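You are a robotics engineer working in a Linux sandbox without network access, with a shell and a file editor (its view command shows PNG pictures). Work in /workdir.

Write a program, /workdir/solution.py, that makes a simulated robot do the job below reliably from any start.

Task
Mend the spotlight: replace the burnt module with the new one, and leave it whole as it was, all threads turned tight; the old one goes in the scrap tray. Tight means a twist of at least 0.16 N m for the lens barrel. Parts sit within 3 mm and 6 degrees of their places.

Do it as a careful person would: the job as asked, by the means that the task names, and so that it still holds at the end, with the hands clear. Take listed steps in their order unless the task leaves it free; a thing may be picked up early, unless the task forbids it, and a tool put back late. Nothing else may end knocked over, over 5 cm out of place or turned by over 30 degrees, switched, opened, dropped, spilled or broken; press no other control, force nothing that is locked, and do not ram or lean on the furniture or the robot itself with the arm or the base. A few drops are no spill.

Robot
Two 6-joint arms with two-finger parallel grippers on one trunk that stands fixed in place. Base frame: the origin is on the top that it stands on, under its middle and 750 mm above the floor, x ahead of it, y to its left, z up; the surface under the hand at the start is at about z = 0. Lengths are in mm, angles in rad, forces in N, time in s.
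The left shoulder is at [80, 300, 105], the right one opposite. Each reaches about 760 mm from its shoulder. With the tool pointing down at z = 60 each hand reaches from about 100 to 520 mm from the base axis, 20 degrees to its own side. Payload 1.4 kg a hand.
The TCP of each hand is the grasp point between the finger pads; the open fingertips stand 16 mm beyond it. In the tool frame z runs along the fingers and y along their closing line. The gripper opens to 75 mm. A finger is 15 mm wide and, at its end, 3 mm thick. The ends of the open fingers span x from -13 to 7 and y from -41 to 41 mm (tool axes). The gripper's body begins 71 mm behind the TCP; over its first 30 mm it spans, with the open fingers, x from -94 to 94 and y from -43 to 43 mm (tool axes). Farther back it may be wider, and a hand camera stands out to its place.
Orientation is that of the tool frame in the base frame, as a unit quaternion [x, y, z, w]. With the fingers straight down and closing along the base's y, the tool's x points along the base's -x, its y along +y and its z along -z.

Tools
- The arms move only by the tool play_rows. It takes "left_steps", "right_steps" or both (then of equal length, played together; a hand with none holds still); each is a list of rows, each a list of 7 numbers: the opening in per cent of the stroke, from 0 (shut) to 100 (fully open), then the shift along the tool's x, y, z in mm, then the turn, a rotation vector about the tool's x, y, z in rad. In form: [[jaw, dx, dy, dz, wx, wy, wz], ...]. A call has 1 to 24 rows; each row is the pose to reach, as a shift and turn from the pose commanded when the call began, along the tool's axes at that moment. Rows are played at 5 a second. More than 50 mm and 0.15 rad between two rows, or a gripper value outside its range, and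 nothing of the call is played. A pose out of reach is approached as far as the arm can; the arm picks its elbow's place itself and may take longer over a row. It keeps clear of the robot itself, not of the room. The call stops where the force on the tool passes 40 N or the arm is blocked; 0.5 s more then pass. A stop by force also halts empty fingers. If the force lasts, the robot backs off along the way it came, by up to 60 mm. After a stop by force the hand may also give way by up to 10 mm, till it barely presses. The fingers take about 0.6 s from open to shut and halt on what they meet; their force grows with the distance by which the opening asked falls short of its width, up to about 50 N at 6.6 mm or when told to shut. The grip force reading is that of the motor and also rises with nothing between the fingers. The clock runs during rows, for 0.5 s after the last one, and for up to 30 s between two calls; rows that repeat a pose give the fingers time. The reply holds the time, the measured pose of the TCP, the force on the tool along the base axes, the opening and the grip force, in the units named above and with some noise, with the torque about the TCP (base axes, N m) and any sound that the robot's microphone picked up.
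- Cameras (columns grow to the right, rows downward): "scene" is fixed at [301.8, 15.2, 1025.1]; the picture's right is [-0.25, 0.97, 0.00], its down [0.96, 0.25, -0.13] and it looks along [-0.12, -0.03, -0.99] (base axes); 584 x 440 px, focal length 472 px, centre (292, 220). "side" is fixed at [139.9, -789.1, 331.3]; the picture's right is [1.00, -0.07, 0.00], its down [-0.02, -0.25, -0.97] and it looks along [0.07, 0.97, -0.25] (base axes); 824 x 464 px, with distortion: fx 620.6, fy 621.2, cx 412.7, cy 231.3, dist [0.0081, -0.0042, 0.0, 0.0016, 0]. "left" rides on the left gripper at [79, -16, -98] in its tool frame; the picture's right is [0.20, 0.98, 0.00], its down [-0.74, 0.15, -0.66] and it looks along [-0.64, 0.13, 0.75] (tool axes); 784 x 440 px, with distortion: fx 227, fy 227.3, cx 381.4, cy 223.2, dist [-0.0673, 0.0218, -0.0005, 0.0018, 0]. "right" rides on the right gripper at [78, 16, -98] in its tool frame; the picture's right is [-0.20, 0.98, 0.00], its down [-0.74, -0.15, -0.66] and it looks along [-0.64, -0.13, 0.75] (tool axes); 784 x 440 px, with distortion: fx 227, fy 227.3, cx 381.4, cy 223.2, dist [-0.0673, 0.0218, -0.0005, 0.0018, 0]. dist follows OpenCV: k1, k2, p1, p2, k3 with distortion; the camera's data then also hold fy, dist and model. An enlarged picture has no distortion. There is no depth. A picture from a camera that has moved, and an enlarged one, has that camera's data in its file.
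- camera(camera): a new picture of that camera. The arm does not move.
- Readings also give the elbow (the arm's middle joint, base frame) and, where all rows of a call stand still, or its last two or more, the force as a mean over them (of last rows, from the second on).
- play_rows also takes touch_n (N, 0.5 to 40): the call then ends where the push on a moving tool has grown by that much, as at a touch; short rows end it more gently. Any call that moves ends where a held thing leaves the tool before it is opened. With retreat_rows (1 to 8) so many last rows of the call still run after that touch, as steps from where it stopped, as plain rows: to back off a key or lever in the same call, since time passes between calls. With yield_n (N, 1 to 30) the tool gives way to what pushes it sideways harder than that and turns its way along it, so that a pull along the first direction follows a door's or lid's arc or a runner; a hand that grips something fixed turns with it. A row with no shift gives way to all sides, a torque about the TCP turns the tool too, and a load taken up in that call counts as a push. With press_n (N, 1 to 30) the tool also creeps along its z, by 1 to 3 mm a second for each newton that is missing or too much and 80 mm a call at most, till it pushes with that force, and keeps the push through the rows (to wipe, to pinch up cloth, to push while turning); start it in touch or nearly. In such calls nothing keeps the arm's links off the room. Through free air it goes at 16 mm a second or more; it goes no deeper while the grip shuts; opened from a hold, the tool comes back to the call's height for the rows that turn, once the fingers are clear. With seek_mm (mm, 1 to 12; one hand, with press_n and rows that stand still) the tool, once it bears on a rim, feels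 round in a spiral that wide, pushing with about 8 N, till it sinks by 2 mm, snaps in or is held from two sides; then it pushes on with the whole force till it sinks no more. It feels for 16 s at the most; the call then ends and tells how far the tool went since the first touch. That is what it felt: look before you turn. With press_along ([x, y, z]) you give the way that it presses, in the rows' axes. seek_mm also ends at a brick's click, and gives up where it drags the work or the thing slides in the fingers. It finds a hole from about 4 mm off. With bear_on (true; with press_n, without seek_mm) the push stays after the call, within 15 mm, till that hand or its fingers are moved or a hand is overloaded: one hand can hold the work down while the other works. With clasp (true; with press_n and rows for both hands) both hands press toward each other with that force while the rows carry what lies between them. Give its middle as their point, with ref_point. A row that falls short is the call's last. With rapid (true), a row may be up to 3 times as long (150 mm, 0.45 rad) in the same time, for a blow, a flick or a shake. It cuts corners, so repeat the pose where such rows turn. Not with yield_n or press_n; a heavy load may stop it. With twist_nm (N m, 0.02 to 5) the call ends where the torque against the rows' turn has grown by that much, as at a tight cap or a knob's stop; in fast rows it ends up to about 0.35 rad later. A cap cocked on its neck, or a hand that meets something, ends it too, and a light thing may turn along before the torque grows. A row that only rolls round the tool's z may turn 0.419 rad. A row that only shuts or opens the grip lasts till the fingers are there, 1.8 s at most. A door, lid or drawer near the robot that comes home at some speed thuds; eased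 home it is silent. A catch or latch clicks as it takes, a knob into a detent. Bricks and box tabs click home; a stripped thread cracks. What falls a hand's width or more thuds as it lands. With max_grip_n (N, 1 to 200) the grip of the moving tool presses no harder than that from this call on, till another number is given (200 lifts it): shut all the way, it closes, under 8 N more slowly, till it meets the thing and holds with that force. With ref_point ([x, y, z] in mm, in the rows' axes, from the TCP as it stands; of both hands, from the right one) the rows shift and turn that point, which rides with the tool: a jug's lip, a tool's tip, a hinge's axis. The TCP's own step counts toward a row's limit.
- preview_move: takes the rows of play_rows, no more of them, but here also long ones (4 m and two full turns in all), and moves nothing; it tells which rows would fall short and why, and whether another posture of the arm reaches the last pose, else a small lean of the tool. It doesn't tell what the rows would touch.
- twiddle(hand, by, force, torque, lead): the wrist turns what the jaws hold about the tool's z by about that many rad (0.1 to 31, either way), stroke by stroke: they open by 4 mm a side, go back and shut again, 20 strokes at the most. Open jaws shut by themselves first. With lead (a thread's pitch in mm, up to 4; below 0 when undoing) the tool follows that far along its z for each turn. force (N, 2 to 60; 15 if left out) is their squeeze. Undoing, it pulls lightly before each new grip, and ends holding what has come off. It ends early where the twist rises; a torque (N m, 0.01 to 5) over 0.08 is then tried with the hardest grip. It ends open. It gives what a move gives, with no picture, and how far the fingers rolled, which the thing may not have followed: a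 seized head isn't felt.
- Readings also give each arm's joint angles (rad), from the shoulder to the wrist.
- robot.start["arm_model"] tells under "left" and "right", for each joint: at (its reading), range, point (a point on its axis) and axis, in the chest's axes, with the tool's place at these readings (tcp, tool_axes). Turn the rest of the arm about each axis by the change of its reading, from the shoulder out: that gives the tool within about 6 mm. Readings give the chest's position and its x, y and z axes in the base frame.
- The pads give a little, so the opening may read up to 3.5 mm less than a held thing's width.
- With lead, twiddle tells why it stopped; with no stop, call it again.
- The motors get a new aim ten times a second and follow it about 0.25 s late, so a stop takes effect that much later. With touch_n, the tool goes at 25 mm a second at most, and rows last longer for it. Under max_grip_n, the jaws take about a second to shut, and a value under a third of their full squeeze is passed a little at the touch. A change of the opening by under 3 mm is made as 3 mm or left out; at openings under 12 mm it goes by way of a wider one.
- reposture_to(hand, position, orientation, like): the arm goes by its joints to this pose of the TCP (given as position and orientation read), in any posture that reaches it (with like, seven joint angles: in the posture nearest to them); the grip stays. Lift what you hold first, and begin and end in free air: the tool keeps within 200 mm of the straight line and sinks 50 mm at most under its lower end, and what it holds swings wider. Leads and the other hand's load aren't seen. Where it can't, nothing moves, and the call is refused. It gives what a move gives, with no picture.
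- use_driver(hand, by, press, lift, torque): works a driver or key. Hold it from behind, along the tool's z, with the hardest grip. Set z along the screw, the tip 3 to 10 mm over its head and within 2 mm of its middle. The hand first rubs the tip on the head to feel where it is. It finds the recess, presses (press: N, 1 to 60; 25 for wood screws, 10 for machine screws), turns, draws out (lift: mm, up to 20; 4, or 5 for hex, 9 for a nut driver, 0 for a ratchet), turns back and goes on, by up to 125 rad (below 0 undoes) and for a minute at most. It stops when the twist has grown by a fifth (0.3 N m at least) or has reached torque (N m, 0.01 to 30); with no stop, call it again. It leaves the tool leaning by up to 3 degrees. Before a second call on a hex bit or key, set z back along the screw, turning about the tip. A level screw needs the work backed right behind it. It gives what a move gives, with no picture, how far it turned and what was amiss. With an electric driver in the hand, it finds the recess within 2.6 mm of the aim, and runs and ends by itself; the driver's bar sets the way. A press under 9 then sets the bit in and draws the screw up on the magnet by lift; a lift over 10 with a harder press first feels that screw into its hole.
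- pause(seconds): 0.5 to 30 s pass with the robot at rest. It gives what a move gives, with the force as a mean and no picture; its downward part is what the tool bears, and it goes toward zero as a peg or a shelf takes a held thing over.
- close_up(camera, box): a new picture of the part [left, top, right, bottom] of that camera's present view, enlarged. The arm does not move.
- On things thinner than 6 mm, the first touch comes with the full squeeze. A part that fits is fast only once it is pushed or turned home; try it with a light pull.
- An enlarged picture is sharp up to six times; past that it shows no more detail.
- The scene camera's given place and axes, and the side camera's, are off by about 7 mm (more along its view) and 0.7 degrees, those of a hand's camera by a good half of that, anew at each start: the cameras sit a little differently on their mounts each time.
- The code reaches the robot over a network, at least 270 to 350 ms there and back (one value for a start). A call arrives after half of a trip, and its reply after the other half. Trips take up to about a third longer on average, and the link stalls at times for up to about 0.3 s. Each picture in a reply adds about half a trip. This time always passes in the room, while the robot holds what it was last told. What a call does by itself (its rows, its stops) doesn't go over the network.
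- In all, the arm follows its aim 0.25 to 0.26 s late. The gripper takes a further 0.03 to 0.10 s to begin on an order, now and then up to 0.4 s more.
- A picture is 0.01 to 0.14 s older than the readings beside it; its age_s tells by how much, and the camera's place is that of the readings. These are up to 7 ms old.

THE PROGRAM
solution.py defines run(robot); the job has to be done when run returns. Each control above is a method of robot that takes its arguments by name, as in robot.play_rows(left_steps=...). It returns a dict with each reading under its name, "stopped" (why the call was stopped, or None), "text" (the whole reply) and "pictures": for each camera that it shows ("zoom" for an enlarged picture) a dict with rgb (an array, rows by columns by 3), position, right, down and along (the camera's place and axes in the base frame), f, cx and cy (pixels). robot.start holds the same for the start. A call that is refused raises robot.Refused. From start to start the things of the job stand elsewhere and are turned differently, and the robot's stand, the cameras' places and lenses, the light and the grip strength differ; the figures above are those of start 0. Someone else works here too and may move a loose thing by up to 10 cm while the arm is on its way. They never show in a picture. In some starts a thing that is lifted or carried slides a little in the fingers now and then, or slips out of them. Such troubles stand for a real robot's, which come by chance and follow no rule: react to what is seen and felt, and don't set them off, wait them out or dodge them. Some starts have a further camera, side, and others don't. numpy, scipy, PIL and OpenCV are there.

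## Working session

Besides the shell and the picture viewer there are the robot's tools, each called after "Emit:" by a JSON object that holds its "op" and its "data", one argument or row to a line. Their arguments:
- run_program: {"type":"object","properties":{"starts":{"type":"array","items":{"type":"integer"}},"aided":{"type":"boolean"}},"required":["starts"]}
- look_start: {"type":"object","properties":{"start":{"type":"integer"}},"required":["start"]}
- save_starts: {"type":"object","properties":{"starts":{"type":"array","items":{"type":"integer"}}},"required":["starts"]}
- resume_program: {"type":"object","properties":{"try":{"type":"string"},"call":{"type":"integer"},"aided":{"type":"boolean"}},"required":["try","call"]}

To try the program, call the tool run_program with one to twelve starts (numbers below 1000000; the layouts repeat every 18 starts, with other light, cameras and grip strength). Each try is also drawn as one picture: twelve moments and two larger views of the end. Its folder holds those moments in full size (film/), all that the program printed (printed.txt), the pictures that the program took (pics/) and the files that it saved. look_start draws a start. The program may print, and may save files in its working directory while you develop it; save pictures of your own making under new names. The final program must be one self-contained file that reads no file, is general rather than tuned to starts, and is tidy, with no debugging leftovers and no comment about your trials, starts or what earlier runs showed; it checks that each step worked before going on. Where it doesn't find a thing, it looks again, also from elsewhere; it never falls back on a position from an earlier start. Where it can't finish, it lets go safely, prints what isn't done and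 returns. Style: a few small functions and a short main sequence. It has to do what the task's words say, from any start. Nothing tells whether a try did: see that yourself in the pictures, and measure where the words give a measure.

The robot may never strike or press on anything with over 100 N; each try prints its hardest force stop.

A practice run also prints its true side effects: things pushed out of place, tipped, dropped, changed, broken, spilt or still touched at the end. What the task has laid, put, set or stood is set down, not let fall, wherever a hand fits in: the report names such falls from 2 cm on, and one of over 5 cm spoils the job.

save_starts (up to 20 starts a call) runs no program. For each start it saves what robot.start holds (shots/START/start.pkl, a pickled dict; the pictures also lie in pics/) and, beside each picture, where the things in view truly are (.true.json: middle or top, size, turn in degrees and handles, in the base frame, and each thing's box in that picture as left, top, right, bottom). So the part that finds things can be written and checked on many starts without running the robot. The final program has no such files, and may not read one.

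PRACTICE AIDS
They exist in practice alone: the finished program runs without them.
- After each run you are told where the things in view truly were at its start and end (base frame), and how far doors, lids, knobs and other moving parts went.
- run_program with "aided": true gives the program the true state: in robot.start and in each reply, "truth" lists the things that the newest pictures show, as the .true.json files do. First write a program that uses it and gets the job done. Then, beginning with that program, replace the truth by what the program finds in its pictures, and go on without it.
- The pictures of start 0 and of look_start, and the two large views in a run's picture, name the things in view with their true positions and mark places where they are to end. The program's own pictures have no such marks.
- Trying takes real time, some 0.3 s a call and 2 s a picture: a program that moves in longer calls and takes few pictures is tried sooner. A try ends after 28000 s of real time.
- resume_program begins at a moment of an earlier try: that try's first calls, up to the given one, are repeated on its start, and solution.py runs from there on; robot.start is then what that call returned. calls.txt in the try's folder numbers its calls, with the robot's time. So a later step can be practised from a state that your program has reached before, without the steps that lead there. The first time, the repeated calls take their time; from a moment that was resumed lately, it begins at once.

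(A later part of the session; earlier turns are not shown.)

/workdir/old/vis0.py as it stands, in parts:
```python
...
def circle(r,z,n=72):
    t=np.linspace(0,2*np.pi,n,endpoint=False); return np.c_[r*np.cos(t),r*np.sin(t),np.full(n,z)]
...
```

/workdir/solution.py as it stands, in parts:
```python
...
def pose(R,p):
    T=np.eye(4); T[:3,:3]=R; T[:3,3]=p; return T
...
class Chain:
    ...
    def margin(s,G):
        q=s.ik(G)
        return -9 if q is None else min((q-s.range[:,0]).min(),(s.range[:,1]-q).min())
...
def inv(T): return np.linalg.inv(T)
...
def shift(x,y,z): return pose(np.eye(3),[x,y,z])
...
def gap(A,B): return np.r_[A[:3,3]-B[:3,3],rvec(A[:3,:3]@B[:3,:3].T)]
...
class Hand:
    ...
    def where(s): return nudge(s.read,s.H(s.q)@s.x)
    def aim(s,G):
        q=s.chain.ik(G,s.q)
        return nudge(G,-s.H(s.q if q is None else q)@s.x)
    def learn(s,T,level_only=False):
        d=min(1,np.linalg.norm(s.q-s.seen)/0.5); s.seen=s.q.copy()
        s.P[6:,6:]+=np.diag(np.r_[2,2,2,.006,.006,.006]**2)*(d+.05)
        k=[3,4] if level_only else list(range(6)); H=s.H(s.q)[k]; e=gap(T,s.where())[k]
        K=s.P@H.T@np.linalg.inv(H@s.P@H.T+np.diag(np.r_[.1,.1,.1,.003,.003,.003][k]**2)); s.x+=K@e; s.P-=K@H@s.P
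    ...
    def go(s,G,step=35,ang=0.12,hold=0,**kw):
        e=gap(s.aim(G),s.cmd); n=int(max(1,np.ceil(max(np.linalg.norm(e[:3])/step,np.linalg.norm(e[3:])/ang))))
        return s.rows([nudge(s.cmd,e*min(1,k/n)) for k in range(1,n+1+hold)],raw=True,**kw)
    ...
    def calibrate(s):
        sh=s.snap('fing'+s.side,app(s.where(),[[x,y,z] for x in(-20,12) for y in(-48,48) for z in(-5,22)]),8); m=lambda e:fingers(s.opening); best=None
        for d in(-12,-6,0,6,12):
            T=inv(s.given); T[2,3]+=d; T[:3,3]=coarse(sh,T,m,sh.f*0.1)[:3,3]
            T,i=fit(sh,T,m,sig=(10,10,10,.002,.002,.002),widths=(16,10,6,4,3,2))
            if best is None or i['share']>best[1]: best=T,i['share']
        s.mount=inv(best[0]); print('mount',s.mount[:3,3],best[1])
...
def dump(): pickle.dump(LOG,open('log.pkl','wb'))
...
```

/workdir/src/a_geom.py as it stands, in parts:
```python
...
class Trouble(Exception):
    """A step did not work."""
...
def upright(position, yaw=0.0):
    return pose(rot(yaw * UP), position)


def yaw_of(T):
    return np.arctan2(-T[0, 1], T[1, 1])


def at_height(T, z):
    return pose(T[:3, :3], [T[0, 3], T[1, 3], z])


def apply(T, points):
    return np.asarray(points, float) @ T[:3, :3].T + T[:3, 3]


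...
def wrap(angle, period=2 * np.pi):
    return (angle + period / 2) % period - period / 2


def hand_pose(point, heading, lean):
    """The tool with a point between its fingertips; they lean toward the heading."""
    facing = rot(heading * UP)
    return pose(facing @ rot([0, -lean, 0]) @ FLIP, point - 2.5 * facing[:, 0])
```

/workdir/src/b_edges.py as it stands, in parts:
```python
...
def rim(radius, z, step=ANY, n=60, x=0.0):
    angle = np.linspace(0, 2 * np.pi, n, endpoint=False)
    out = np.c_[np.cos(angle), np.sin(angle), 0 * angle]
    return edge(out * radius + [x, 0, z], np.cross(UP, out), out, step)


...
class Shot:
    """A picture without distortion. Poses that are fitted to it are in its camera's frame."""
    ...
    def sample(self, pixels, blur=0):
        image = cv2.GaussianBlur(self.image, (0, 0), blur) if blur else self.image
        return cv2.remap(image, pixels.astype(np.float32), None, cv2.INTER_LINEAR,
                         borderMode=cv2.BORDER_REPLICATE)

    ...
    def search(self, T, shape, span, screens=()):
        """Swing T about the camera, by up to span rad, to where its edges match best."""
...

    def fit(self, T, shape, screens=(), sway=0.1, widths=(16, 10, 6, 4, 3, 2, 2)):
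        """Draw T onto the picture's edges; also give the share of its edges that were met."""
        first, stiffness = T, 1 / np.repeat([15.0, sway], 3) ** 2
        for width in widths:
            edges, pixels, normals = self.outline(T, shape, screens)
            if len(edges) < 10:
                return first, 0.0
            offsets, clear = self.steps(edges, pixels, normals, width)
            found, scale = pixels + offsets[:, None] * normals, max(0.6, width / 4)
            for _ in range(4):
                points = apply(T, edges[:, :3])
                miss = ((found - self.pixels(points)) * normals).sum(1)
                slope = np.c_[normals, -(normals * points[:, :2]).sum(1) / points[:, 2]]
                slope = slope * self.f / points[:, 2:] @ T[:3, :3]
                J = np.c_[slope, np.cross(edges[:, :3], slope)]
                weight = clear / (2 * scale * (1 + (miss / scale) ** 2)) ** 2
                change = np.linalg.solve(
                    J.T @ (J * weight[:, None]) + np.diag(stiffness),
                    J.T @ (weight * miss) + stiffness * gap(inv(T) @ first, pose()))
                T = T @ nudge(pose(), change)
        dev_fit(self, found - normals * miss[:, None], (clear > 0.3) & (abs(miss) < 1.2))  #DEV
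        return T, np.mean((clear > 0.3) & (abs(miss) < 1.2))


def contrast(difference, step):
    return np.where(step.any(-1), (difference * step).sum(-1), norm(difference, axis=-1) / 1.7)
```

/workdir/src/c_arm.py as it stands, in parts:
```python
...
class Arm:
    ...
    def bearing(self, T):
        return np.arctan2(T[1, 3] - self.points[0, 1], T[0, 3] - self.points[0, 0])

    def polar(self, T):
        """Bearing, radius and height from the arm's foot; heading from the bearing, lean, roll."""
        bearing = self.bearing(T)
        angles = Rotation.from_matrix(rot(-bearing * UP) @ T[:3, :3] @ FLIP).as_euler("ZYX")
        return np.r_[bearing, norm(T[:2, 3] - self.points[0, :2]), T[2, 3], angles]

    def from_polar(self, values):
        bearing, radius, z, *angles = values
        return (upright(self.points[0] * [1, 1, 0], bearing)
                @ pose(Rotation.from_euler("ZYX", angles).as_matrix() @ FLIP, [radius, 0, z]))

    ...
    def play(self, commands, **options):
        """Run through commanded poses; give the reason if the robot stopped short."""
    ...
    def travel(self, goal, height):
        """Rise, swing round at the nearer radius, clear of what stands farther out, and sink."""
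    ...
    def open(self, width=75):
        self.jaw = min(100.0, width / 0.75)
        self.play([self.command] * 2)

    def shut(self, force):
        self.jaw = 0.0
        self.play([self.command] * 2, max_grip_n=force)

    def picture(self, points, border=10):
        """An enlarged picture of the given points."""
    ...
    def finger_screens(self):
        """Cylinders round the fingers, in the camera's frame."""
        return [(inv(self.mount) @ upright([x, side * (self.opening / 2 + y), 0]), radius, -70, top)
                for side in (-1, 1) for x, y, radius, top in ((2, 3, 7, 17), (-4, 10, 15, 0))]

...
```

```bash
cd /workdir; python3 - <<'E'
s=open('src/b_edges.py').read()
s=s.replace('''    def fit(self, T, shape, screens=(), sway''','''    def spin(self, T, shape, angles):
        """Turn T about its axis by that angle at which small marks stand out most."""
        def match(T):
            edges = shape(inv(T)[:3, 3])
            inner, outer = (self.sample(self.pixels(apply(T, edges[:, :3] + k * edges[:, 6:9]))[None])
                            for k in (-1.0, 1.0))
            return contrast(inner - outer, edges[:, 9:]).mean()
        return max((T @ upright(0 * UP, angle) for angle in angles), key=match)

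    def fit(self, T, shape, screens=(), sway''')
open('src/b_edges.py','w').write(s)
E
cat > src/d_bench.py <<'E'
# ---------------------------------------------------------------- the things on the bench

class Thing:
    """Its pose is that of the middle of its foot; the hull outlines it from above."""

    def __init__(self, name, shape, radius, height, seat=0.0, grip_z=0.0, grip_n=0, colour=None):
        self.name, self.shape, self.radius, self.height = name, shape, radius, height
        self.seat, self.grip_z, self.grip_n, self.colour = seat, grip_z, grip_n, colour
        self.hull = np.vstack([rim(radius, z, n=16)[:, :3] for z in (0, height)])
        self.pose = None


CELL = 2.0
GRID = np.mgrid[0:640:CELL, -480:480:CELL, 0:1].reshape(3, 320, 480).transpose(1, 2, 0)
TABLE = np.array([78.0, 113.0, 98.0])
HAND_BALLS = np.array([[0, -38, 6, 10], [0, 38, 6, 10], [0, -45, -40, 15], [0, 45, -40, 15],
                       [0, -40, -90, 30], [0, 40, -90, 30], [45, 0, -95, 25], [80, 0, -95, 28]])


def top_view(shot, z):
    """The picture laid onto a level grid, with its colours matched to the table's."""
    points = apply(inv(shot.pose), GRID + z * UP)
    pixels = shot.pixels(points)
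    view = shot.sample(pixels) + 1
    view[(points[..., 2] < 20) | ((pixels < 0) | (pixels > shot.size)).any(-1)] = 1
    green = (view[..., 1] > 1.15 * view[..., 0]) & (view[..., 1] > view[..., 2])
    return view * TABLE / np.median(view[green], axis=0) if green.any() else view


def is_table(view):
    return (view[..., 1] > 1.22 * view[..., 0]) & (view[..., 1] > view[..., 2])


def is_tray(view):
    return view[..., 0] > 2.2 * view[..., 1]


def best_place(score):
    return GRID[np.unravel_index(score.argmax(), score.shape)]


def room_in(mask):
    return CELL * cv2.distanceTransform(np.pad(mask, 1).astype(np.uint8), cv2.DIST_L2, 5)[1:-1, 1:-1]


def mean_over(image, mask):
    return cv2.filter2D(image.astype(np.float32), -1, (mask / mask.sum()).astype(np.float32))


def square_reach(points, T):
    """How far points lie from the middle of a square at pose T, measured along its sides."""
    return abs(apply(inv(T), points)[..., :2]).max(-1)


def find_body(view):
    """The spotlight's foot: a dark square with bare table all round."""
    patch = GRID[:111, :111] - GRID[55, 55]
    dark, bare = ~is_table(view) & ~is_tray(view) & (view.max(-1) < 110), is_table(view)
    found = []
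    for yaw in np.radians(np.arange(0, 90, 3)):
        reach = square_reach(patch, upright(0 * UP, yaw))
        score = mean_over(dark, (reach > 48) & (reach < 66)) * mean_over(bare, (reach > 66) & (reach < 78))
        found.append((score.max(), upright(best_place(score), yaw)))
    score, T = max(found, key=lambda item: item[0])
    return T if score > 0.5 else None


def find_tray(view):
    """The middle of the red tray, whatever lies in it."""
    red = cv2.morphologyEx(is_tray(view).astype(np.uint8), cv2.MORPH_CLOSE, np.ones((25, 25)))
    room = room_in(red)
    return upright(GRID[room > room.max() - 5].mean(0) + 4 * UP) if room.max() > 40 else None


def find_part(view, loose, part):
    """A free-standing round patch of the part's size and colour."""
    reach = norm(GRID[:61, :61] - GRID[30, 30], axis=-1) - part.radius
    score = mean_over(loose, reach < 0) - mean_over(loose, (reach > 10) & (reach < 22))
    score -= norm(np.log((mean_over(view, reach < -3) + 10) / np.add(part.colour, 10)), axis=-1) / 2
    dev('find', part.name, score.max(), best_place(score), mean_over(view, reach < -3)[np.unravel_index(score.argmax(), score.shape)])  #DEV
    return upright(best_place(score)) if score.max() > 0.3 else None


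E
cat > src/e_job.py <<'E'
# ---------------------------------------------------------------- looking and planning

HEADINGS = np.radians(np.arange(-90, 91, 15))
LEANS = np.radians([20, 30, 10])


class Job:
    def __init__(self, robot):
        self.robot, self.arms = robot, [Arm(robot, "right"), Arm(robot, "left")]
        self.body = Thing("spotlight", body_shape, 38, 62)
        self.tray = Thing("scrap tray", None, 80, 24)
        self.barrel = Thing("lens barrel", barrel_shape, 27, 58.3, 62, 46, 25, (45, 45, 45))
        self.cup = Thing("reflector cup", cup_shape, 20, 22.2, 85, 22, 8, (110, 110, 110))
        self.burnt = Thing("burnt module", burnt_shape, 19, 17, 74, 19, 20, (90, 60, 35))
        self.new = Thing("new module", new_shape, 19, 17, 74, 19, 20, (200, 190, 160))
        self.stack, self.loose = [self.burnt, self.cup, self.barrel], [self.new]
        self.arm = self.held = self.grasp = self.clutter = self.bare = None

    def top(self):
        """The height of the spotlight as it stands now."""
        return max([PIN_TOP] + [part.seat + part.height for part in self.stack])

    def rest(self, arm, swing=0.7):
        """Take an arm out to its side, where it hides nothing."""
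        goal = arm.from_polar([swing * np.sign(arm.points[0, 1]), 260, 160, 0, 0, 0])
        if norm(goal[:3, 3] - arm.where()[:3, 3]) > 40:
            arm.travel(goal, self.top() + 35)

    def survey(self):
        """Find the things with the scene camera, and map where the table is free."""
        for arm in self.arms:
            self.rest(arm)
        self.arm = None
        box = [0, 0, *self.robot.start["pictures"]["scene"]["rgb"].shape[1::-1]]
        shot = Shot(self.robot.close_up(camera="scene", box=box)["pictures"]["zoom"])
        view = top_view(shot, 15)
        dev_image('survey', view)  #DEV
        body, self.tray.pose = find_body(view), find_tray(view)
        if body is None or self.tray.pose is None:
            raise Trouble("the spotlight or the tray is not in sight")
        self.body.pose = body
        self.bare = is_table(view)
        tray = room_in(~is_tray(view)) < 8
        other = ~self.bare & ~tray & (square_reach(GRID, body) > 76)
        for part in self.loose:
            part.pose = find_part(view, other, part)
            if part.pose is None:
                raise Trouble(f"the {part.name} is not in sight")
            other &= norm(GRID - part.pose[:3, 3], axis=-1) > part.radius + 18
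        for part in self.stack:
            part.pose = at_height(body, part.seat)
        self.tray.hull = GRID[::4, ::4][is_tray(view)[::4, ::4]] + 28 * UP - self.tray.pose[:3, 3]
        self.clutter = GRID[::4, ::4][(room_in(other) > 4)[::4, ::4]] + 300 * UP

    def obstacles(self, place):
        """The upper outlines of all that stands on the table, but for what is at the place."""
        plate = GRID[:66:5, :66:5].reshape(-1, 3) + [-65, -65, 26]
        others = [thing for thing in [self.body, self.tray] + self.stack + self.loose
                  if norm(thing.pose[:2, 3] - place[:2]) > 30]
        return np.vstack([self.clutter, apply(self.body.pose, plate)]
                         + [apply(thing.pose, thing.hull) for thing in others])

    def ease(self, arm, point, heading, lean, height):
        """From 1 down: how well the hand can be at the point, and come to it from a height."""
        goal, tops = hand_pose(point, heading, lean), self.obstacles(point)
        away = apply(goal, HAND_BALLS[:, :3])[:, None] - tops
        room = (np.maximum(norm(away[..., :2], axis=-1), away[..., 2]) - HAND_BALLS[:, 3:]).min()
        swing = abs(wrap(heading - arm.bearing(goal)))
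        if room < 0 or swing > 1.65:
            return -1.0
        return min(1, room / 15, arm.margin(goal) / 0.3,
                   arm.margin(at_height(goal, height)) / 0.15) - 0.1 * swing

    def best_heading(self, arm, point, lean, height, headings=None):
        if headings is None:
            headings = arm.bearing(upright(point)) + HEADINGS
        return max((self.ease(arm, point, heading, lean, height), heading) for heading in headings)

    def carry_height(self, part):
        others = [other.seat + other.height for other in self.stack if other is not part]
        return max(max([PIN_TOP] + others) + part.grip_z + 15, self.top() + FINGER_REACH + 15)

    def plan(self, part, target=None, keyed=False):
        """The arm, lean and heading that suit both taking the part and putting it at the target."""
        height, source, plans = self.carry_height(part), part.pose[:3, 3] + part.grip_z * UP, []
        for arm in self.arms:
            for cost, lean in zip((0, 0.2, 0.25), LEANS):
                cost += 0.1 * (arm is not self.arm) + norm(source - arm.points[0]) / 1000
                put = 1.0
                if target is not None:
                    point = target[:3, 3] + part.grip_z * UP
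                    put = self.best_heading(arm, point, lean, height)[0]
                for heading in arm.bearing(part.pose) + HEADINGS if put > 0 or keyed else ():
                    if keyed:
                        turned = heading + yaw_of(target) - yaw_of(part.pose)
                        put = self.best_heading(arm, point, lean, height, (turned, turned + np.pi))[0]
                    ease = min(put, self.ease(arm, source, heading, lean, height))
                    if ease > 0:
                        plans.append((ease - cost, arm, lean, heading))
        if not plans:
            raise Trouble(f"no arm can move the {part.name} to its place")
        dev('plan', part.name, [(round(p[0], 2), p[1].side, round(np.degrees(p[2])), round(np.degrees(p[3]))) for p in sorted(plans, key=lambda p: -p[0])[:3]])  #DEV
        return max(plans, key=lambda plan: plan[0])[1:]

    def free_spot(self, arm):
        """A place on the bare table, well clear of everything and easy for the arm."""
        free = self.bare.copy()
        for part in self.loose:
            free &= norm(GRID - part.pose[:3, 3], axis=-1) > part.radius + 10
        stretch = abs(norm(GRID[..., :2] - arm.points[0, :2], axis=-1) - 320)
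        way = norm(GRID - self.body.pose[:3, 3], axis=-1)
        score = np.minimum(room_in(free), 85) - 0.5 * np.maximum(stretch - 70, 0) - 0.08 * way
        return upright(best_place(score - 100 * (GRID[..., 0] < 170)))

    def use(self, arm):
        """Bring an arm into service, with the other one out of its way."""
        if self.arm is arm:
            return
        if self.arm:
            self.rest(self.arm)
        for swing in (0.7, 0.3, 1.1, 0.0):
            if not arm.calibrated:
                self.rest(arm, swing)
                arm.open()
                arm.calibrate()
        if not arm.calibrated:
            raise Trouble(f"the {arm.side} camera does not show the fingers clearly")
        self.arm = arm

    def screens(self, but=()):
        """Cylinders, in the camera's frame, that may hide something."""
        camera = inv(self.arm.where() @ self.arm.mount)
        parts = [part for part in self.stack + self.loose + [self.held] if part and part not in but]
        return self.arm.finger_screens() + [
            (camera @ self.place_of(part), part.radius + 1.5, 0.5, part.height) for part in parts]

    def place_of(self, part):
        return self.arm.where() @ self.grasp if part is self.held else part.pose

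    def fix(self, shot=None, span=0.03):
        """Teach the arm where it is, from the spotlight's body."""
        arm, body = self.arm, self.body
        if shot is None:
            shot = arm.picture(apply(body.pose, np.vstack([body.hull, rim(85, 25)[:, :3]])), 200 * span)
        T, screens = inv(arm.where() @ arm.mount) @ body.pose, self.screens()
        if span > 0.1:
            T = shot.search(T, body.shape, span)
            T, screens = shot.fit(T, body.shape, widths=(16, 16, 10))[0], arm.finger_screens()
            screens += [(T, part.radius + 1.5, part.seat, part.seat + part.height) for part in self.stack]
        else:
            T = shot.search(T, body.shape, span, screens)
        T, share = shot.fit(T, body.shape, screens)
        dev('fix %.2f' % share, fmt(gap(body.pose @ inv(arm.mount @ T), arm.where())))  #DEV
        if share < 0.5:
            raise Trouble("the spotlight is not where it was")
        arm.learn(body.pose @ inv(arm.mount @ T))

    def observe(self, part, span=0.03):
        """Measure a part's pose; over the spotlight, measure the spotlight in the same picture."""
        arm, points = self.arm, apply(self.place_of(part), part.hull)
        on_body = norm(self.place_of(part)[:2, 3] - self.body.pose[:2, 3]) < 30
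        if on_body:
            points = np.vstack([points, apply(self.body.pose, rim(39, 59)[:, :3])])
        shot = arm.picture(points, 4 + 200 * span)
        if on_body:
            self.fix(shot)
        camera = arm.where() @ arm.mount
        T, screens = inv(camera) @ self.place_of(part), self.screens(self.stack + [part])
        T, share = shot.fit(shot.search(T, part.shape, span, screens), part.shape, screens)
        if part in (self.burnt, self.new):
            T = shot.spin(T, holes_shape, np.radians(np.arange(-90, 90, 4)))
            T, share = shot.fit(T, part.shape, screens, widths=(8, 5, 3, 2, 2))
        dev('see %s %.2f' % (part.name, share), fmt(gap(camera @ T, self.place_of(part))), 'at', fmt(gap(camera @ T, at_height(self.body.pose, 0))) if on_body else '', dev_truth(part.name))  #DEV
        if share < 0.45:
            raise Trouble(f"the {part.name} is not where it should be")
        part.pose = camera @ T
        if part is self.held:
            self.grasp = arm.mount @ T

    # ------------------------------------------------------------ handling

    def reach_for(self, part, lean, heading):
        """Bring the open fingers round a part, looking at it on the way."""
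        arm = self.arm
        goal = lambda rise: hand_pose(part.pose[:3, 3] + (part.grip_z + rise) * UP, heading, lean)
        clear = part.height - part.grip_z + FINGER_REACH
        arm.open(2 * part.radius + 22)
        arm.travel(goal(clear + 18), self.top() + FINGER_REACH + 15)
        if part in self.stack:
            self.fix(span=0.25)
            self.observe(part)
        else:
            self.observe(part, 0.2)
        for rise in (clear + 4, 2):
            arm.shift(gap(goal(rise), arm.where()), 15)
            self.observe(part)
        arm.shift(gap(goal(0), arm.where()))

    def grip(self, part):
        arm = self.arm
        arm.shut(part.grip_n)
        if abs(arm.opening + 1 - 2 * part.radius) > 3.5:
            raise Trouble(f"the fingers did not close on the {part.name}")

    def lift(self, part):
        """Raise the gripped part straight up and see that it came along."""
        arm, height = self.arm, self.carry_height(part)
        self.observe(part)
        (self.stack if part in self.stack else self.loose).remove(part)
        self.held, self.grasp = part, inv(arm.where()) @ part.pose
        arm.go(at_height(arm.where(), height if part.pose[2, 3] > 50 else part.grip_z + 25), 8)
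        self.observe(part)

    def take(self, part, target=None, keyed=False):
        arm, lean, heading = self.plan(part, target, keyed)
        self.use(arm)
        self.reach_for(part, lean, heading)
        self.grip(part)
        self.lift(part)

    def carry(self, place, z, yaw=None):
        """Carry the held part, upright, to a height over a place; give the yaw that it then has."""
        arm, part = self.arm, self.held
        _, _, _, _, dip, _ = arm.polar(arm.where())
        ahead = yaw_of(arm.where()) - yaw_of(self.place_of(part))
        headings = None if yaw is None else (yaw + ahead, yaw + ahead + np.pi)
        height = self.carry_height(part)
        _, heading = self.best_heading(arm, place[:3, 3] + part.grip_z * UP, -dip, height, headings)
        arm.travel(upright([*place[:2, 3], z], heading - ahead) @ inv(self.grasp), height)
        return heading - ahead

    def let_go(self):
        arm, part = self.arm, self.held
        part.pose, self.held = self.place_of(part), None
        arm.open(2 * part.radius + 16)
        arm.shift(np.r_[0, 0, part.height - part.grip_z + FINGER_REACH + 12, 0, 0, 0], 12)

    def set_down(self, place):
        arm, part = self.arm, self.held
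        self.carry(place, 45)
        self.observe(part)
        arm.shift(gap(at_height(part.pose, place[2, 3] + 14), part.pose), 15)
        if not arm.shift(np.r_[0, 0, -30, 0, 0, 0], 4, touch_n=4):
            raise Trouble(f"the {part.name} touched nothing")
        self.loose.append(part)
        self.let_go()
        self.observe(part)

    def align(self, z, yaw, tolerance):
        """Steer the held part onto the spotlight's axis, at a height."""
        arm, part = self.arm, self.held
        goal = upright([*self.body.pose[:2, 3], z], yaw)
        for _ in range(8):
            self.observe(part)
            miss = gap(goal, self.place_of(part))
            dev('   miss', fmt(miss))  #DEV
            if norm(miss[:2]) < tolerance and abs(miss[2]) < 1.5 and norm(miss[3:]) < 0.03:
                return
            arm.shift(gap(goal @ inv(self.grasp), arm.where()))

    def insert(self, rest_z, yaw=None):
        """Lower the held part over what stands on the spotlight, until it rests at its height."""
        arm, part, top = self.arm, self.held, self.top()
        yaw = self.carry(at_height(self.body.pose, part.seat), top + 12, yaw)
        self.fix(span=0.08)
        self.align(top + 8, yaw, 2)
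        for _ in range(6):
            self.align(top + 3, yaw, 0.6)
            arm.shift(np.r_[0, 0, rest_z - top - 9, 0, 0, 0], 3, touch_n=5)
            self.observe(part)
            if part.pose[2, 3] < rest_z + 1.5:
                return
        raise Trouble(f"the {part.name} does not go on")

    def sweep(self, lean):
        """The headings between which the hand can turn the barrel."""
        arm, point = self.arm, self.barrel.pose[:3, 3] + self.barrel.grip_z * UP
        middle = self.best_heading(arm, point, lean, point[2] + 50)[1]
        ends = []
        for side in (-1, 1):
            swing = 0
            while swing < 0.9 and self.ease(arm, point, middle + side * (swing + 0.16), lean, point[2] + 30) > 0.3:
                swing += 0.16
            ends.append(middle + side * swing)
        return ends

    def stroke(self, start, end, z, rise, lean, turn=0.12, **options):
        """Turn the hand about the spotlight's axis."""
        arm, steps = self.arm, np.linspace(0, 1, int(abs(end - start) / turn) + 2)[1:]
        commands = [arm.aim(hand_pose(self.body.pose[:3, 3] + (z + rise * t) * UP,
                                      start + (end - start) * t, lean)) for t in steps]
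        return arm.play(commands + commands[-1:], **options)

    def unscrew(self):
        barrel = self.barrel
        arm, lean, _ = self.plan(barrel)
        self.use(arm)
        first, last = self.sweep(lean)
        dev('sweep', np.degrees([first, last]))  #DEV
        for heading in ((first + last) / 2, last):
            arm.travel(hand_pose(self.body.pose[:3, 3] + 155 * UP, heading, lean), 155)
            self.fix(span=0.25)
        self.reach_for(barrel, lean, first)
        rise = PITCH * (last - first) / (2 * np.pi)
        for count in range(int(16 / rise)):
            z = barrel.pose[2, 3] + barrel.grip_z
            self.grip(barrel)
            self.stroke(first, last, z, rise, lean)
            self.observe(barrel)
            if count * rise > 3:
                before = barrel.pose[2, 3]
                arm.shift(np.r_[0, 0, 7, 0, 0, 0])
                self.observe(barrel)
                if barrel.pose[2, 3] > before + 2.5:
                    return self.lift(barrel)
                arm.shift(np.r_[0, 0, -7, 0, 0, 0])
            arm.open()
            self.stroke(last, first, z + rise, 0, lean)
        raise Trouble("the lens barrel does not come off")

    def screw(self):
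        arm, barrel = self.arm, self.barrel
        lean = -arm.polar(arm.where())[4]
        barrel.pose, self.held = self.place_of(barrel), None
        self.stack.append(barrel)
        first, last = self.sweep(lean)
        heading = yaw_of(arm.where())
        rise = PITCH * (last - first) / (2 * np.pi)
        for count in range(int(16 / rise)):
            z = barrel.pose[2, 3] + barrel.grip_z
            stopped = self.stroke(heading, first, z - 2, -rise, lean, 0.12 if z > 109.5 else 0.03, twist_nm=0.3)
            self.observe(barrel)
            arm.open()
            if stopped:
                break
            self.stroke(first, last, z - rise, 0, lean)
            heading = last
            self.grip(barrel)
        arm.shift(np.r_[0, 0, 45, 0, 0, 0], 12)
        self.observe(barrel)

    def pins_yaw(self):
        arm, body = self.arm, self.body
        arm.travel(hand_pose(body.pose[:3, 3] + 115 * UP, arm.bearing(body.pose), LEANS[0]), 115)
        self.fix(span=0.08)
        shot = arm.picture(apply(body.pose, rim(24, 77)[:, :3]))
        T = shot.spin(inv(arm.where() @ arm.mount) @ body.pose, pins_shape, (0, np.pi / 2))
        return yaw_of(arm.where() @ arm.mount @ T)


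def run(robot):
    job = Job(robot)
    job.survey()
    job.unscrew()
    job.set_down(job.free_spot(job.arm))
    job.take(job.cup)
    job.set_down(job.free_spot(job.arm))
    job.take(job.burnt, job.tray.pose)
    job.set_down(job.tray.pose)
    yaw = job.pins_yaw()
    target = upright(job.body.pose[:3, 3] + NECK_TOP * UP, yaw)
    job.take(job.new, target, True)
    job.insert(NECK_TOP, yaw)
    job.stack.append(job.new)
    job.let_go()
    job.observe(job.new)
    job.take(job.cup, at_height(job.body.pose, job.cup.seat))
    job.insert(job.cup.seat)
    job.stack.append(job.cup)
    job.let_go()
    job.observe(job.cup)
    job.take(job.barrel, at_height(job.body.pose, job.barrel.seat))
    job.insert(job.barrel.seat + 7)
    job.screw()
    job.rest(job.arm)
E
cat > src/z_dev.py <<'E'


# ================================================================ development only
import pickle, traceback, time
np.set_printoptions(suppress=True, linewidth=220, precision=2)
D = dict(n=0, log=[], truth={}, last=None, clock=0, calls=0)
def fmt(e): return '%s %s' % (e[:3].round(1), np.degrees(e[3:]).round(1))
def dev(*a): print('[%d %.0fs]' % (D['n'], D['clock']), *a)
def dev_truth(name):
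    t = D['truth'].get(name)
    return '' if t is None else 'TRUE %s yaw %s tilt %s z %s' % (t['centre'][:2], t['yaw'], t['tilt'], t['foot_top_z'][0])
def dev_flush():
    if D['last'] is not None:
        shot, im = D['last']; cv2.imwrite('p%03d.jpg' % D['n'], im, [cv2.IMWRITE_JPEG_QUALITY, 85]); D['last'] = None
def dev_shot(arm, shot, reply):
    dev_flush(); D['n'] += 1; D['last'] = (shot, shot.rgb[:, :, ::-1].copy())
    D['truth'] = {t['name']: t for t in reply.get('truth') or []}
    if KEEP: D['log'].append(dict(n=D['n'], pic=reply['pictures']['zoom'], truth=D['truth'], where=arm.where(), mount=arm.mount, opening=arm.opening, side=arm.side))
def dev_fit(shot, u, good):
    if D['last'] is not None and D['last'][0] is shot:
        for p, g in zip(u, good): cv2.circle(D['last'][1], tuple(int(v) for v in np.clip(p, -9, 2000) * 16), 20, (0, 255, 0) if g else (0, 0, 255), -1, cv2.LINE_AA, 4)
def dev_image(name, view): cv2.imwrite('%s%03d.jpg' % (name, D['n']), np.clip(view[:, :, ::-1], 0, 255).astype(np.uint8))
def dev_play(arm, batch, options):
    r = arm.reply; D['clock'] = r['clock']
    extra = [l for l in r['text'].split('\n') if l and not l.startswith(('left', 'right', 'chest', 'clock'))]
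    dev('   play', arm.side[0], len(batch), options or '', 'p', arm.where()[:3, 3].round(1), 'lag', fmt(gap(batch[-1], arm.reading)), 'F', arm.force, 'Mz', arm.twist, 'open', arm.opening, *extra)
KEEP = True
_run = run
def run(robot):
    t = time.time()
    try: _run(robot)
    except Exception: print(traceback.format_exc()[-900:])
    finally:
        dev_flush(); print('real', time.time() - t)
        if KEEP: pickle.dump(D['log'], open('log.pkl', 'wb'))
E
cat > build.sh <<'E'
#!/bin/bash
# build.sh dev|final
cd /workdir
if [ "$1" = final ]; then cat src/[a-y]_*.py | grep -v '#DEV' > solution.py; else cat src/*.py > solution.py; fi
python3 -m py_compile solution.py && wc -l solution.py
E
chmod +x build.sh; ./build.sh dev
cat > s2.py <<'E'
exec(open('solution.py').read()); import json
for i in range(18):
    s=pickle.load(open(f'shots/{i}/start.pkl','rb'))
    class R:
        start=s
        def close_up(self,camera,box): return {'pictures':{'zoom':s['pictures'][camera]}}
    t={x['name']:x for x in json.load(open(f'shots/{i}/pics/000_scene.true.json'))['things']}
    j=Job(R()); j.rest=lambda a:None; dev_image=lambda *a:None; t0=time.time()
    try: j.survey()
    except Trouble as e: print(i,e); continue
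    print(i,*[(th.pose[:2,3]-t[n]['centre'][:2]).round() for th,n in((j.body,'spotlight body'),(j.new,'new module'),(j.tray,'scrap tray'))],np.degrees(wrap(yaw_of(j.body.pose)-np.radians(t['spotlight body']['yaw']),np.pi/2)).round(),time.time()-t0)
    try:
        a,l,h=j.plan(j.barrel); j.arm=a; print('   sweep',np.degrees(np.array(j.sweep(l))-a.bearing(j.body.pose)),j.free_spot(a)[:2,3]); j.stack=[j.burnt]; j.plan(j.burnt,j.tray.pose); j.stack=[]
        for y in (0,.8,1.6,2.4): j.plan(j.new,upright(j.body.pose[:3,3]+74*UP,y),True)
    except Trouble as e: print(i,e)
    print(time.time()-t0)
E
time python3 s2.py
```

```text
955 solution.py
[0 0s] find new module 0.9600382 [ 182. -182.    0.] [210.42 199.66 167.4 ]
0 [-9. -1.] [-10.  -1.] [-7.  2.] -2.0 0.4222712516784668
[0 0s] plan lens barrel [(np.float64(0.57), 'left', 20, -60), (np.float64(0.54), 'left', 20, -75), (np.float64(0.54), 'left', 20, -45)]
   sweep [-55.  55.] [364.  76.]
[0 0s] plan burnt module [(np.float64(0.67), 'left', 20, -60), (np.float64(0.64), 'left', 20, -75), (np.float64(0.64), 'left', 20, -45)]
[0 0s] plan new module [(np.float64(0.7), 'right', 20, 59), (np.float64(0.67), 'right', 20, 74), (np.float64(0.64), 'right', 20, 89)]
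[0 0s] plan new module [(np.float64(0.65), 'right', 20, 59), (np.float64(0.62), 'right', 20, 74), (np.float64(0.62), 'right', 20, -16)]
[0 0s] plan new module [(np.float64(0.62), 'right', 20, 104), (np.float64(0.62), 'right', 20, -16), (np.float64(0.62), 'right', 20, 89)]
[0 0s] plan new module [(np.float64(0.67), 'right', 20, 74), (np.float64(0.64), 'right', 20, 89), (np.float64(0.64), 'right', 20, 59)]
6.192279815673828
[0 0s] find new module 0.9811921 [ 216. -218.    0.] [206.67 193.94 161.29]
1 [ -1. -12.] [ -2. -13.] [  3. -13.] -1.0 0.41293787956237793
[0 0s] plan lens barrel [(np.float64(0.65), 'right', 20, 67), (np.float64(0.63), 'right', 20, 52), (np.float64(0.63), 'right', 20, 82)]
   sweep [-55.  55.] [ 278. -146.]
[0 0s] plan burnt module [(np.float64(0.76), 'right', 20, 67), (np.float64(0.73), 'right', 20, 52), (np.float64(0.73), 'right', 20, 82)]
[0 0s] plan new module [(np.float64(0.68), 'right', 20, -32), (np.float64(0.53), 'right', 10, 43), (np.float64(0.51), 'right', 10, 58)]
[0 0s] plan new module [(np.float64(0.74), 'right', 20, -17), (np.float64(0.71), 'right', 20, -32), (np.float64(0.56), 'right', 10, 28)]
[0 0s] plan new module [(np.float64(0.74), 'right', 20, -17), (np.float64(0.71), 'right', 20, -32), (np.float64(0.54), 'right', 30, -17)]
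[0 0s] plan new module [(np.float64(0.72), 'right', 20, -17), (np.float64(0.71), 'right', 20, -32), (np.float64(0.52), 'right', 30, -17)]
6.364463806152344
[0 0s] find new module 0.8600212 [ 350. -260.    0.] [166.02 161.58 135.73]
2 [-5. -2.] [-5. -1.] [ 0. -4.] 0.0 0.41059422492980957
[0 0s] plan lens barrel [(np.float64(0.51), 'right', 20, 39), (np.float64(0.49), 'right', 20, 24), (np.float64(0.49), 'right', 20, 54)]
   sweep [-55.  55.] [208. -90.]
[0 0s] plan burnt module [(np.float64(0.61), 'right', 20, 39), (np.float64(0.59), 'right', 20, 24), (np.float64(0.59), 'right', 20, 54)]
[0 0s] plan new module [(np.float64(0.67), 'right', 20, 23), (np.float64(0.65), 'right', 20, 38), (np.float64(0.65), 'right', 20, 8)]
[0 0s] plan new module [(np.float64(0.68), 'right', 20, 8), (np.float64(0.68), 'right', 20, -7), (np.float64(0.65), 'right', 20, 23)]
[0 0s] plan new module [(np.float64(0.65), 'right', 20, -22), (np.float64(0.62), 'right', 20, -37), (np.float64(0.62), 'right', 20, -7)]
[0 0s] plan new module [(np.float64(0.63), 'right', 20, 38), (np.float64(0.62), 'right', 20, 53), (np.float64(0.6), 'right', 20, 23)]
6.211976766586304
[0 0s] find new module 0.94036824 [218. 104.   0.] [215.27 204.54 171.63]
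3 [-5. -8.] [ -3. -12.] [  1. -11.] 0.0 0.4099586009979248
[0 0s] plan lens barrel [(np.float64(0.7), 'right', 20, 45), (np.float64(0.67), 'right', 20, 60), (np.float64(0.64), 'right', 20, 75)]
   sweep [ 0. 55.] [ 332. -232.]
[0 0s] plan burnt module [(np.float64(0.57), 'right', 30, 60), (np.float64(0.55), 'right', 30, 75), (np.float64(0.52), 'right', 30, 0)]
[0 0s] plan new module [(np.float64(0.62), 'left', 20, -66), (np.float64(0.59), 'left', 20, -81), (np.float64(0.56), 'left', 20, -96)]
[0 0s] plan new module [(np.float64(0.58), 'left', 20, -81), (np.float64(0.56), 'left', 20, -96), (np.float64(0.49), 'right', 20, 39)]
[0 0s] plan new module [(np.float64(0.49), 'left', 20, 39), (np.float64(0.48), 'right', 20, 84), (np.float64(0.45), 'right', 20, 69)]
[0 0s] plan new module [(np.float64(0.55), 'left', 20, -51), (np.float64(0.52), 'left', 20, -36), (np.float64(0.51), 'right', 20, 99)]
6.514715671539307
[0 0s] find new module 0.9510426 [318.  -6.   0.] [211.5 202.9 169.3]
4 [  2. -23.] [  2. -22.] [ -3. -21.] 2.0 0.42719125747680664
[0 0s] plan lens barrel [(np.float64(0.67), 'right', 20, 19), (np.float64(0.64), 'right', 20, 4), (np.float64(0.64), 'right', 20, 34)]
   sweep [-55.  55.] [ 434. -202.]
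[0 0s] plan burnt module [(np.float64(0.58), 'right', 20, -56), (np.float64(0.58), 'right', 20, -41), (np.float64(0.58), 'right', 20, -26)]
[0 0s] plan new module [(np.float64(0.58), 'right', 20, 34), (np.float64(0.55), 'right', 20, 49), (np.float64(0.55), 'right', 20, 19)]
[0 0s] plan new module [(np.float64(0.53), 'right', 20, 4), (np.float64(0.53), 'right', 20, 19), (np.float64(0.5), 'right', 20, 94)]
[0 0s] plan new module [(np.float64(0.55), 'right', 20, 79), (np.float64(0.53), 'right', 20, 64), (np.float64(0.53), 'right', 20, 94)]
[0 0s] plan new module [(np.float64(0.58), 'right', 20, 49), (np.float64(0.58), 'right', 20, 64), (np.float64(0.56), 'right', 20, 34)]
6.844887733459473
[0 0s] find new module 0.95573926 [ 290. -198.    0.] [188.86 184.97 149.32]
5 [11. -4.] [ 4. -3.] [12. -4.] -1.0 0.42688894271850586
[0 0s] plan lens barrel [(np.float64(0.58), 'right', 20, 70), (np.float64(0.57), 'left', 20, -70), (np.float64(0.56), 'right', 20, 55)]
   sweep [-36.67  55.  ] [300. -84.]
[0 0s] plan burnt module [(np.float64(0.58), 'left', 20, -70), (np.float64(0.55), 'left', 20, -85), (np.float64(0.55), 'left', 20, -55)]
[0 0s] plan new module [(np.float64(0.69), 'right', 20, 39), (np.float64(0.61), 'right', 20, -36), (np.float64(0.61), 'right', 20, -51)]
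[0 0s] plan new module [(np.float64(0.74), 'right', 20, 24), (np.float64(0.72), 'right', 20, 39), (np.float64(0.72), 'right', 20, 9)]
[0 0s] plan new module [(np.float64(0.69), 'right', 20, -6), (np.float64(0.69), 'right', 20, 9), (np.float64(0.67), 'right', 20, -21)]
[0 0s] plan new module [(np.float64(0.66), 'right', 20, -21), (np.float64(0.64), 'right', 20, -36), (np.float64(0.64), 'right', 20, -6)]
6.207613945007324
[0 0s] find new module 0.9428049 [ 302. -188.    0.] [187.   179.82 147.06]
6 [10.  3.] [8. 9.] [7. 1.] -3.0 0.43472981452941895
[0 0s] plan lens barrel [(np.float64(0.59), 'right', 20, 46), (np.float64(0.56), 'right', 20, 31), (np.float64(0.56), 'right', 20, 61)]
   sweep [-55.  55.] [ 314. -300.]
[0 0s] plan burnt module [(np.float64(0.69), 'right', 20, 46), (np.float64(0.66), 'right', 20, 31), (np.float64(0.66), 'right', 20, 61)]
[0 0s] plan new module [(np.float64(0.7), 'right', 20, 40), (np.float64(0.69), 'right', 20, 25), (np.float64(0.68), 'right', 20, 55)]
[0 0s] plan new module [(np.float64(0.69), 'right', 20, 25), (np.float64(0.66), 'right', 20, 40), (np.float64(0.63), 'right', 20, 55)]
[0 0s] plan new module [(np.float64(0.62), 'right', 20, 85), (np.float64(0.62), 'right', 20, 70), (np.float64(0.61), 'right', 20, 25)]
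[0 0s] plan new module [(np.float64(0.67), 'right', 20, 55), (np.float64(0.65), 'right', 20, 70), (np.float64(0.64), 'right', 20, 40)]
6.314377546310425
[0 0s] find new module 0.96514946 [ 248. -264.    0.] [189.41 182.68 155.28]
7 [  6. -15.] [ 9. -9.] [  9. -17.] -3.0 0.4364049434661865
[0 0s] plan lens barrel [(np.float64(0.54), 'right', 20, 29), (np.float64(0.52), 'right', 20, 14), (np.float64(0.52), 'right', 20, 44)]
   sweep [-55.  55.] [234. -32.]
[0 0s] plan burnt module [(np.float64(0.64), 'right', 20, 29), (np.float64(0.62), 'right', 20, 14), (np.float64(0.62), 'right', 20, 44)]
[0 0s] plan new module [(np.float64(0.78), 'right', 20, 26), (np.float64(0.77), 'right', 20, 11), (np.float64(0.75), 'right', 20, 41)]
[0 0s] plan new module [(np.float64(0.76), 'right', 20, 11), (np.float64(0.75), 'right', 20, -19), (np.float64(0.73), 'right', 20, 26)]
[0 0s] plan new module [(np.float64(0.73), 'right', 20, -19), (np.float64(0.72), 'right', 20, -34), (np.float64(0.7), 'right', 20, -4)]
[0 0s] plan new module [(np.float64(0.75), 'right', 20, 41), (np.float64(0.72), 'right', 20, 56), (np.float64(0.72), 'right', 20, 26)]
7.370498180389404
[0 0s] find new module 0.9685434 [ 292. -194.    0.] [191.38 184.76 153.55]
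8 [ 11. -14.] [  9. -12.] [13. -9.] 0.0 0.44378066062927246
[0 0s] plan lens barrel [(np.float64(0.56), 'right', 20, 43), (np.float64(0.53), 'right', 20, 28), (np.float64(0.53), 'right', 20, 58)]
   sweep [-55.  55.] [186.  56.]
[0 0s] plan burnt module [(np.float64(0.46), 'right', 30, 43), (np.float64(0.46), 'left', 20, -56), (np.float64(0.43), 'right', 30, 28)]
[0 0s] plan new module [(np.float64(0.71), 'right', 20, 40), (np.float64(0.71), 'right', 20, 25), (np.float64(0.69), 'right', 20, 55)]
[0 0s] plan new module [(np.float64(0.71), 'right', 20, 10), (np.float64(0.69), 'right', 20, 25), (np.float64(0.69), 'right', 20, -5)]
[0 0s] plan new module [(np.float64(0.67), 'right', 20, -5), (np.float64(0.66), 'right', 20, -20), (np.float64(0.64), 'right', 20, 10)]
[0 0s] plan new module [(np.float64(0.69), 'right', 20, 55), (np.float64(0.66), 'right', 20, 70), (np.float64(0.66), 'right', 20, 40)]
6.378369569778442
[0 0s] find new module 0.9656046 [368. -84.   0.] [193.15 184.81 151.03]
9 [-1.  2.] [-1. -1.] [3. 1.] 1.0 0.417830228805542
[0 0s] plan lens barrel [(np.float64(0.65), 'right', 20, 60), (np.float64(0.63), 'right', 20, 45), (np.float64(0.63), 'right', 20, 75)]
   sweep [-55.  55.] [172.  68.]
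[0 0s] plan burnt module [(np.float64(0.55), 'right', 30, 60), (np.float64(0.53), 'right', 30, 75), (np.float64(0.5), 'right', 30, 30)]
[0 0s] plan new module [(np.float64(0.59), 'right', 20, 50), (np.float64(0.58), 'right', 20, 35), (np.float64(0.57), 'right', 20, 65)]
[0 0s] plan new module [(np.float64(0.59), 'right', 20, 20), (np.float64(0.59), 'right', 20, 35), (np.float64(0.56), 'right', 20, 50)]
[0 0s] plan new module [(np.float64(0.54), 'right', 20, -10), (np.float64(0.53), 'right', 20, 20), (np.float64(0.52), 'right', 20, -25)]
[0 0s] plan new module [(np.float64(0.55), 'right', 20, 65), (np.float64(0.54), 'right', 20, 80), (np.float64(0.53), 'right', 20, 50)]
6.271786212921143
[0 0s] find new module 0.8392871 [ 408. -238.    0.] [165.31 160.34 128.97]
10 [ 7. -3.] [3. 1.] [ 7. -5.] 2.0 0.4226040840148926
[0 0s] plan lens barrel [(np.float64(0.54), 'right', 20, 36), (np.float64(0.52), 'right', 20, 21), (np.float64(0.52), 'right', 20, 51)]
   sweep [-55.  55.] [248.  24.]
[0 0s] plan burnt module [(np.float64(0.45), 'right', 30, 36), (np.float64(0.42), 'right', 30, 21), (np.float64(0.42), 'right', 30, 51)]
[0 0s] plan new module [(np.float64(0.6), 'right', 20, 10), (np.float64(0.57), 'right', 20, -5), (np.float64(0.55), 'right', 20, -20)]
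[0 0s] plan new module [(np.float64(0.62), 'right', 20, -5), (np.float64(0.6), 'right', 20, 10), (np.float64(0.59), 'right', 20, -20)]
[0 0s] plan new module [(np.float64(0.58), 'right', 20, -20), (np.float64(0.56), 'right', 20, -35), (np.float64(0.55), 'right', 20, -5)]
[0 0s] plan new module [(np.float64(0.53), 'right', 20, -35), (np.float64(0.52), 'right', 20, 10), (np.float64(0.5), 'right', 20, -20)]
6.407529830932617
[0 0s] find new module 0.9402356 [ 386. -112.    0.] [183.83 180.21 148.02]
11 [ 6. -7.] [ 3. -9.] [ 9. -8.] 0.0 0.42163825035095215
[0 0s] plan lens barrel [(np.float64(0.56), 'left', 20, -62), (np.float64(0.56), 'right', 20, 62), (np.float64(0.53), 'left', 20, -77)]
   sweep [-55.  55.] [380.  28.]
[0 0s] plan burnt module [(np.float64(0.66), 'left', 20, -62), (np.float64(0.63), 'left', 20, -77), (np.float64(0.63), 'left', 20, -47)]
[0 0s] plan new module [(np.float64(0.49), 'right', 20, 45), (np.float64(0.47), 'right', 20, 60), (np.float64(0.46), 'right', 20, 30)]
[0 0s] plan new module [(np.float64(0.5), 'right', 20, 30), (np.float64(0.49), 'right', 20, 15), (np.float64(0.47), 'right', 20, 45)]
[0 0s] plan new module [(np.float64(0.47), 'right', 20, 0), (np.float64(0.44), 'right', 20, 15), (np.float64(0.44), 'right', 20, -15)]
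[0 0s] plan new module [(np.float64(0.44), 'right', 20, 60), (np.float64(0.44), 'right', 20, 75), (np.float64(0.42), 'right', 20, 45)]
6.176004409790039
[0 0s] find new module 0.98038226 [ 212. -148.    0.] [205.54 193.36 161.66]
12 [0. 8.] [-4. 11.] [ 1. -4.] -1.0 0.4016566276550293
[0 0s] plan lens barrel [(np.float64(0.57), 'left', 20, -44), (np.float64(0.54), 'left', 20, -59), (np.float64(0.54), 'left', 20, -29)]
   sweep [-55.  55.] [394. 198.]
[0 0s] plan burnt module [(np.float64(0.59), 'left', 20, -89), (np.float64(0.59), 'left', 20, -74), (np.float64(0.59), 'left', 20, -59)]
[0 0s] plan new module [(np.float64(0.66), 'right', 20, 45), (np.float64(0.65), 'right', 20, 60), (np.float64(0.63), 'right', 20, 75)]
[0 0s] plan new module [(np.float64(0.62), 'right', 20, 45), (np.float64(0.6), 'right', 20, 0), (np.float64(0.6), 'right', 20, 60)]
[0 0s] plan new module [(np.float64(0.6), 'right', 20, 0), (np.float64(0.58), 'right', 20, 90), (np.float64(0.57), 'right', 20, -15)]
[0 0s] plan new module [(np.float64(0.63), 'right', 20, 75), (np.float64(0.61), 'right', 20, 60), (np.float64(0.6), 'right', 20, 90)]
5.198807001113892
[0 0s] find new module 0.89603984 [ 470. -112.    0.] [176.74 170.57 138.11]
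13 [19. -2.] [19.  0.] [19. -2.] 2.0 0.3821594715118408
[0 0s] plan lens barrel [(np.float64(0.57), 'right', 20, 36), (np.float64(0.55), 'right', 20, 21), (np.float64(0.55), 'right', 20, 51)]
   sweep [-55.  55.] [ 366. -252.]
[0 0s] plan burnt module [(np.float64(0.67), 'right', 20, 36), (np.float64(0.65), 'right', 20, 21), (np.float64(0.65), 'right', 20, 51)]
[0 0s] plan new module [(np.float64(0.52), 'right', 20, 40), (np.float64(0.49), 'right', 20, 55), (np.float64(0.47), 'right', 20, 70)]
[0 0s] plan new module [(np.float64(0.46), 'right', 20, 40), (np.float64(0.44), 'right', 20, -35), (np.float64(0.43), 'right', 20, 55)]
[0 0s] plan new module [(np.float64(0.45), 'right', 20, 70), (np.float64(0.44), 'right', 20, -35), (np.float64(0.44), 'right', 20, 85)]
[0 0s] plan new module [(np.float64(0.49), 'right', 20, 55), (np.float64(0.48), 'right', 20, 40), (np.float64(0.47), 'right', 20, 70)]
6.000962018966675
[0 0s] find new module 0.97829014 [ 226. -180.    0.] [206.97 194.93 162.58]
14 [-5. 17.] [-4. 15.] [-5. 20.] 1.0 0.3829374313354492
[0 0s] plan lens barrel [(np.float64(0.62), 'left', 20, -59), (np.float64(0.59), 'left', 20, -74), (np.float64(0.59), 'left', 20, -44)]
   sweep [-55.  55.] [352.  72.]
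[0 0s] plan burnt module [(np.float64(0.72), 'left', 20, -59), (np.float64(0.69), 'left', 20, -74), (np.float64(0.69), 'left', 20, -44)]
[0 0s] plan new module [(np.float64(0.66), 'right', 20, 51), (np.float64(0.64), 'right', 20, 66), (np.float64(0.63), 'right', 20, 36)]
[0 0s] plan new module [(np.float64(0.67), 'right', 20, 36), (np.float64(0.64), 'right', 20, 51), (np.float64(0.61), 'right', 20, 66)]
[0 0s] plan new module [(np.float64(0.59), 'right', 20, 36), (np.float64(0.58), 'right', 20, -24), (np.float64(0.58), 'right', 20, 96)]
[0 0s] plan new module [(np.float64(0.61), 'right', 20, 66), (np.float64(0.59), 'right', 20, 51), (np.float64(0.58), 'right', 20, -24)]
5.736937522888184
[0 0s] find new module 0.9912692 [ 232. -184.    0.] [196.39 190.43 160.07]
15 [-10.  -4.] [-9. -2.] [-6. -6.] -1.0 0.3927760124206543
[0 0s] plan lens barrel [(np.float64(0.55), 'right', 20, 26), (np.float64(0.52), 'right', 20, 11), (np.float64(0.52), 'right', 20, 41)]
   sweep [-55.  55.] [262. -28.]
[0 0s] plan burnt module [(np.float64(0.65), 'right', 20, 26), (np.float64(0.62), 'right', 20, 11), (np.float64(0.62), 'right', 20, 41)]
[0 0s] plan new module [(np.float64(0.77), 'right', 20, 34), (np.float64(0.76), 'right', 20, 19), (np.float64(0.75), 'right', 20, 49)]
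[0 0s] plan new module [(np.float64(0.73), 'right', 20, 4), (np.float64(0.72), 'right', 20, 19), (np.float64(0.71), 'right', 20, -11)]
[0 0s] plan new module [(np.float64(0.71), 'right', 20, 79), (np.float64(0.7), 'right', 20, 64), (np.float64(0.69), 'right', 20, -11)]
[0 0s] plan new module [(np.float64(0.75), 'right', 20, 49), (np.float64(0.73), 'right', 20, 64), (np.float64(0.73), 'right', 20, 34)]
6.857788562774658
[0 0s] find new module 0.97742325 [ 252. -200.    0.] [192.89 185.72 156.7 ]
16 [9. 4.] [2. 5.] [13.  6.] 1.0 0.38750791549682617
[0 0s] plan lens barrel [(np.float64(0.5), 'left', 20, -40), (np.float64(0.47), 'left', 20, -55), (np.float64(0.47), 'left', 20, -25)]
   sweep [-55.  55.] [244. -42.]
[0 0s] plan burnt module [(np.float64(0.6), 'left', 20, -40), (np.float64(0.57), 'left', 20, -55), (np.float64(0.57), 'left', 20, -25)]
[0 0s] plan new module [(np.float64(0.64), 'right', 20, 28), (np.float64(0.62), 'right', 20, 13), (np.float64(0.59), 'right', 20, -2)]
[0 0s] plan new module [(np.float64(0.65), 'right', 20, 13), (np.float64(0.64), 'right', 20, 28), (np.float64(0.63), 'right', 20, -2)]
[0 0s] plan new module [(np.float64(0.61), 'right', 20, -2), (np.float64(0.6), 'right', 20, -17), (np.float64(0.57), 'right', 20, -32)]
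[0 0s] plan new module [(np.float64(0.55), 'right', 20, -47), (np.float64(0.52), 'right', 20, -62), (np.float64(0.5), 'right', 20, -32)]
5.383088827133179
[0 0s] find new module 0.97613657 [438. -38.   0.] [195.01 185.42 154.3 ]
17 [ -2. -13.] [ -3. -13.] [  1. -13.] -2.0 0.38842225074768066
[0 0s] plan lens barrel [(np.float64(0.58), 'left', 20, -46), (np.float64(0.55), 'left', 20, -31), (np.float64(0.55), 'left', 20, -61)]
   sweep [-55.  55.] [186. -44.]
[0 0s] plan burnt module [(np.float64(0.68), 'left', 20, -46), (np.float64(0.65), 'left', 20, -31), (np.float64(0.65), 'left', 20, -61)]
[0 0s] plan new module [(np.float64(0.48), 'left', 20, -42), (np.float64(0.46), 'left', 20, -57), (np.float64(0.46), 'left', 20, -27)]
[0 0s] plan new module [(np.float64(0.43), 'left', 20, -57), (np.float64(0.41), 'right', 20, 20), (np.float64(0.4), 'left', 20, -42)]
[0 0s] plan new module [(np.float64(0.37), 'right', 20, 5), (np.float64(0.37), 'left', 20, -27), (np.float64(0.36), 'right', 20, -10)]
[0 0s] plan new module [(np.float64(0.45), 'left', 20, -27), (np.float64(0.42), 'left', 20, -42), (np.float64(0.4), 'left', 20, -57)]
5.288142919540405
real	1m52.418s
user	1m51.836s
sys	0m0.298s
```

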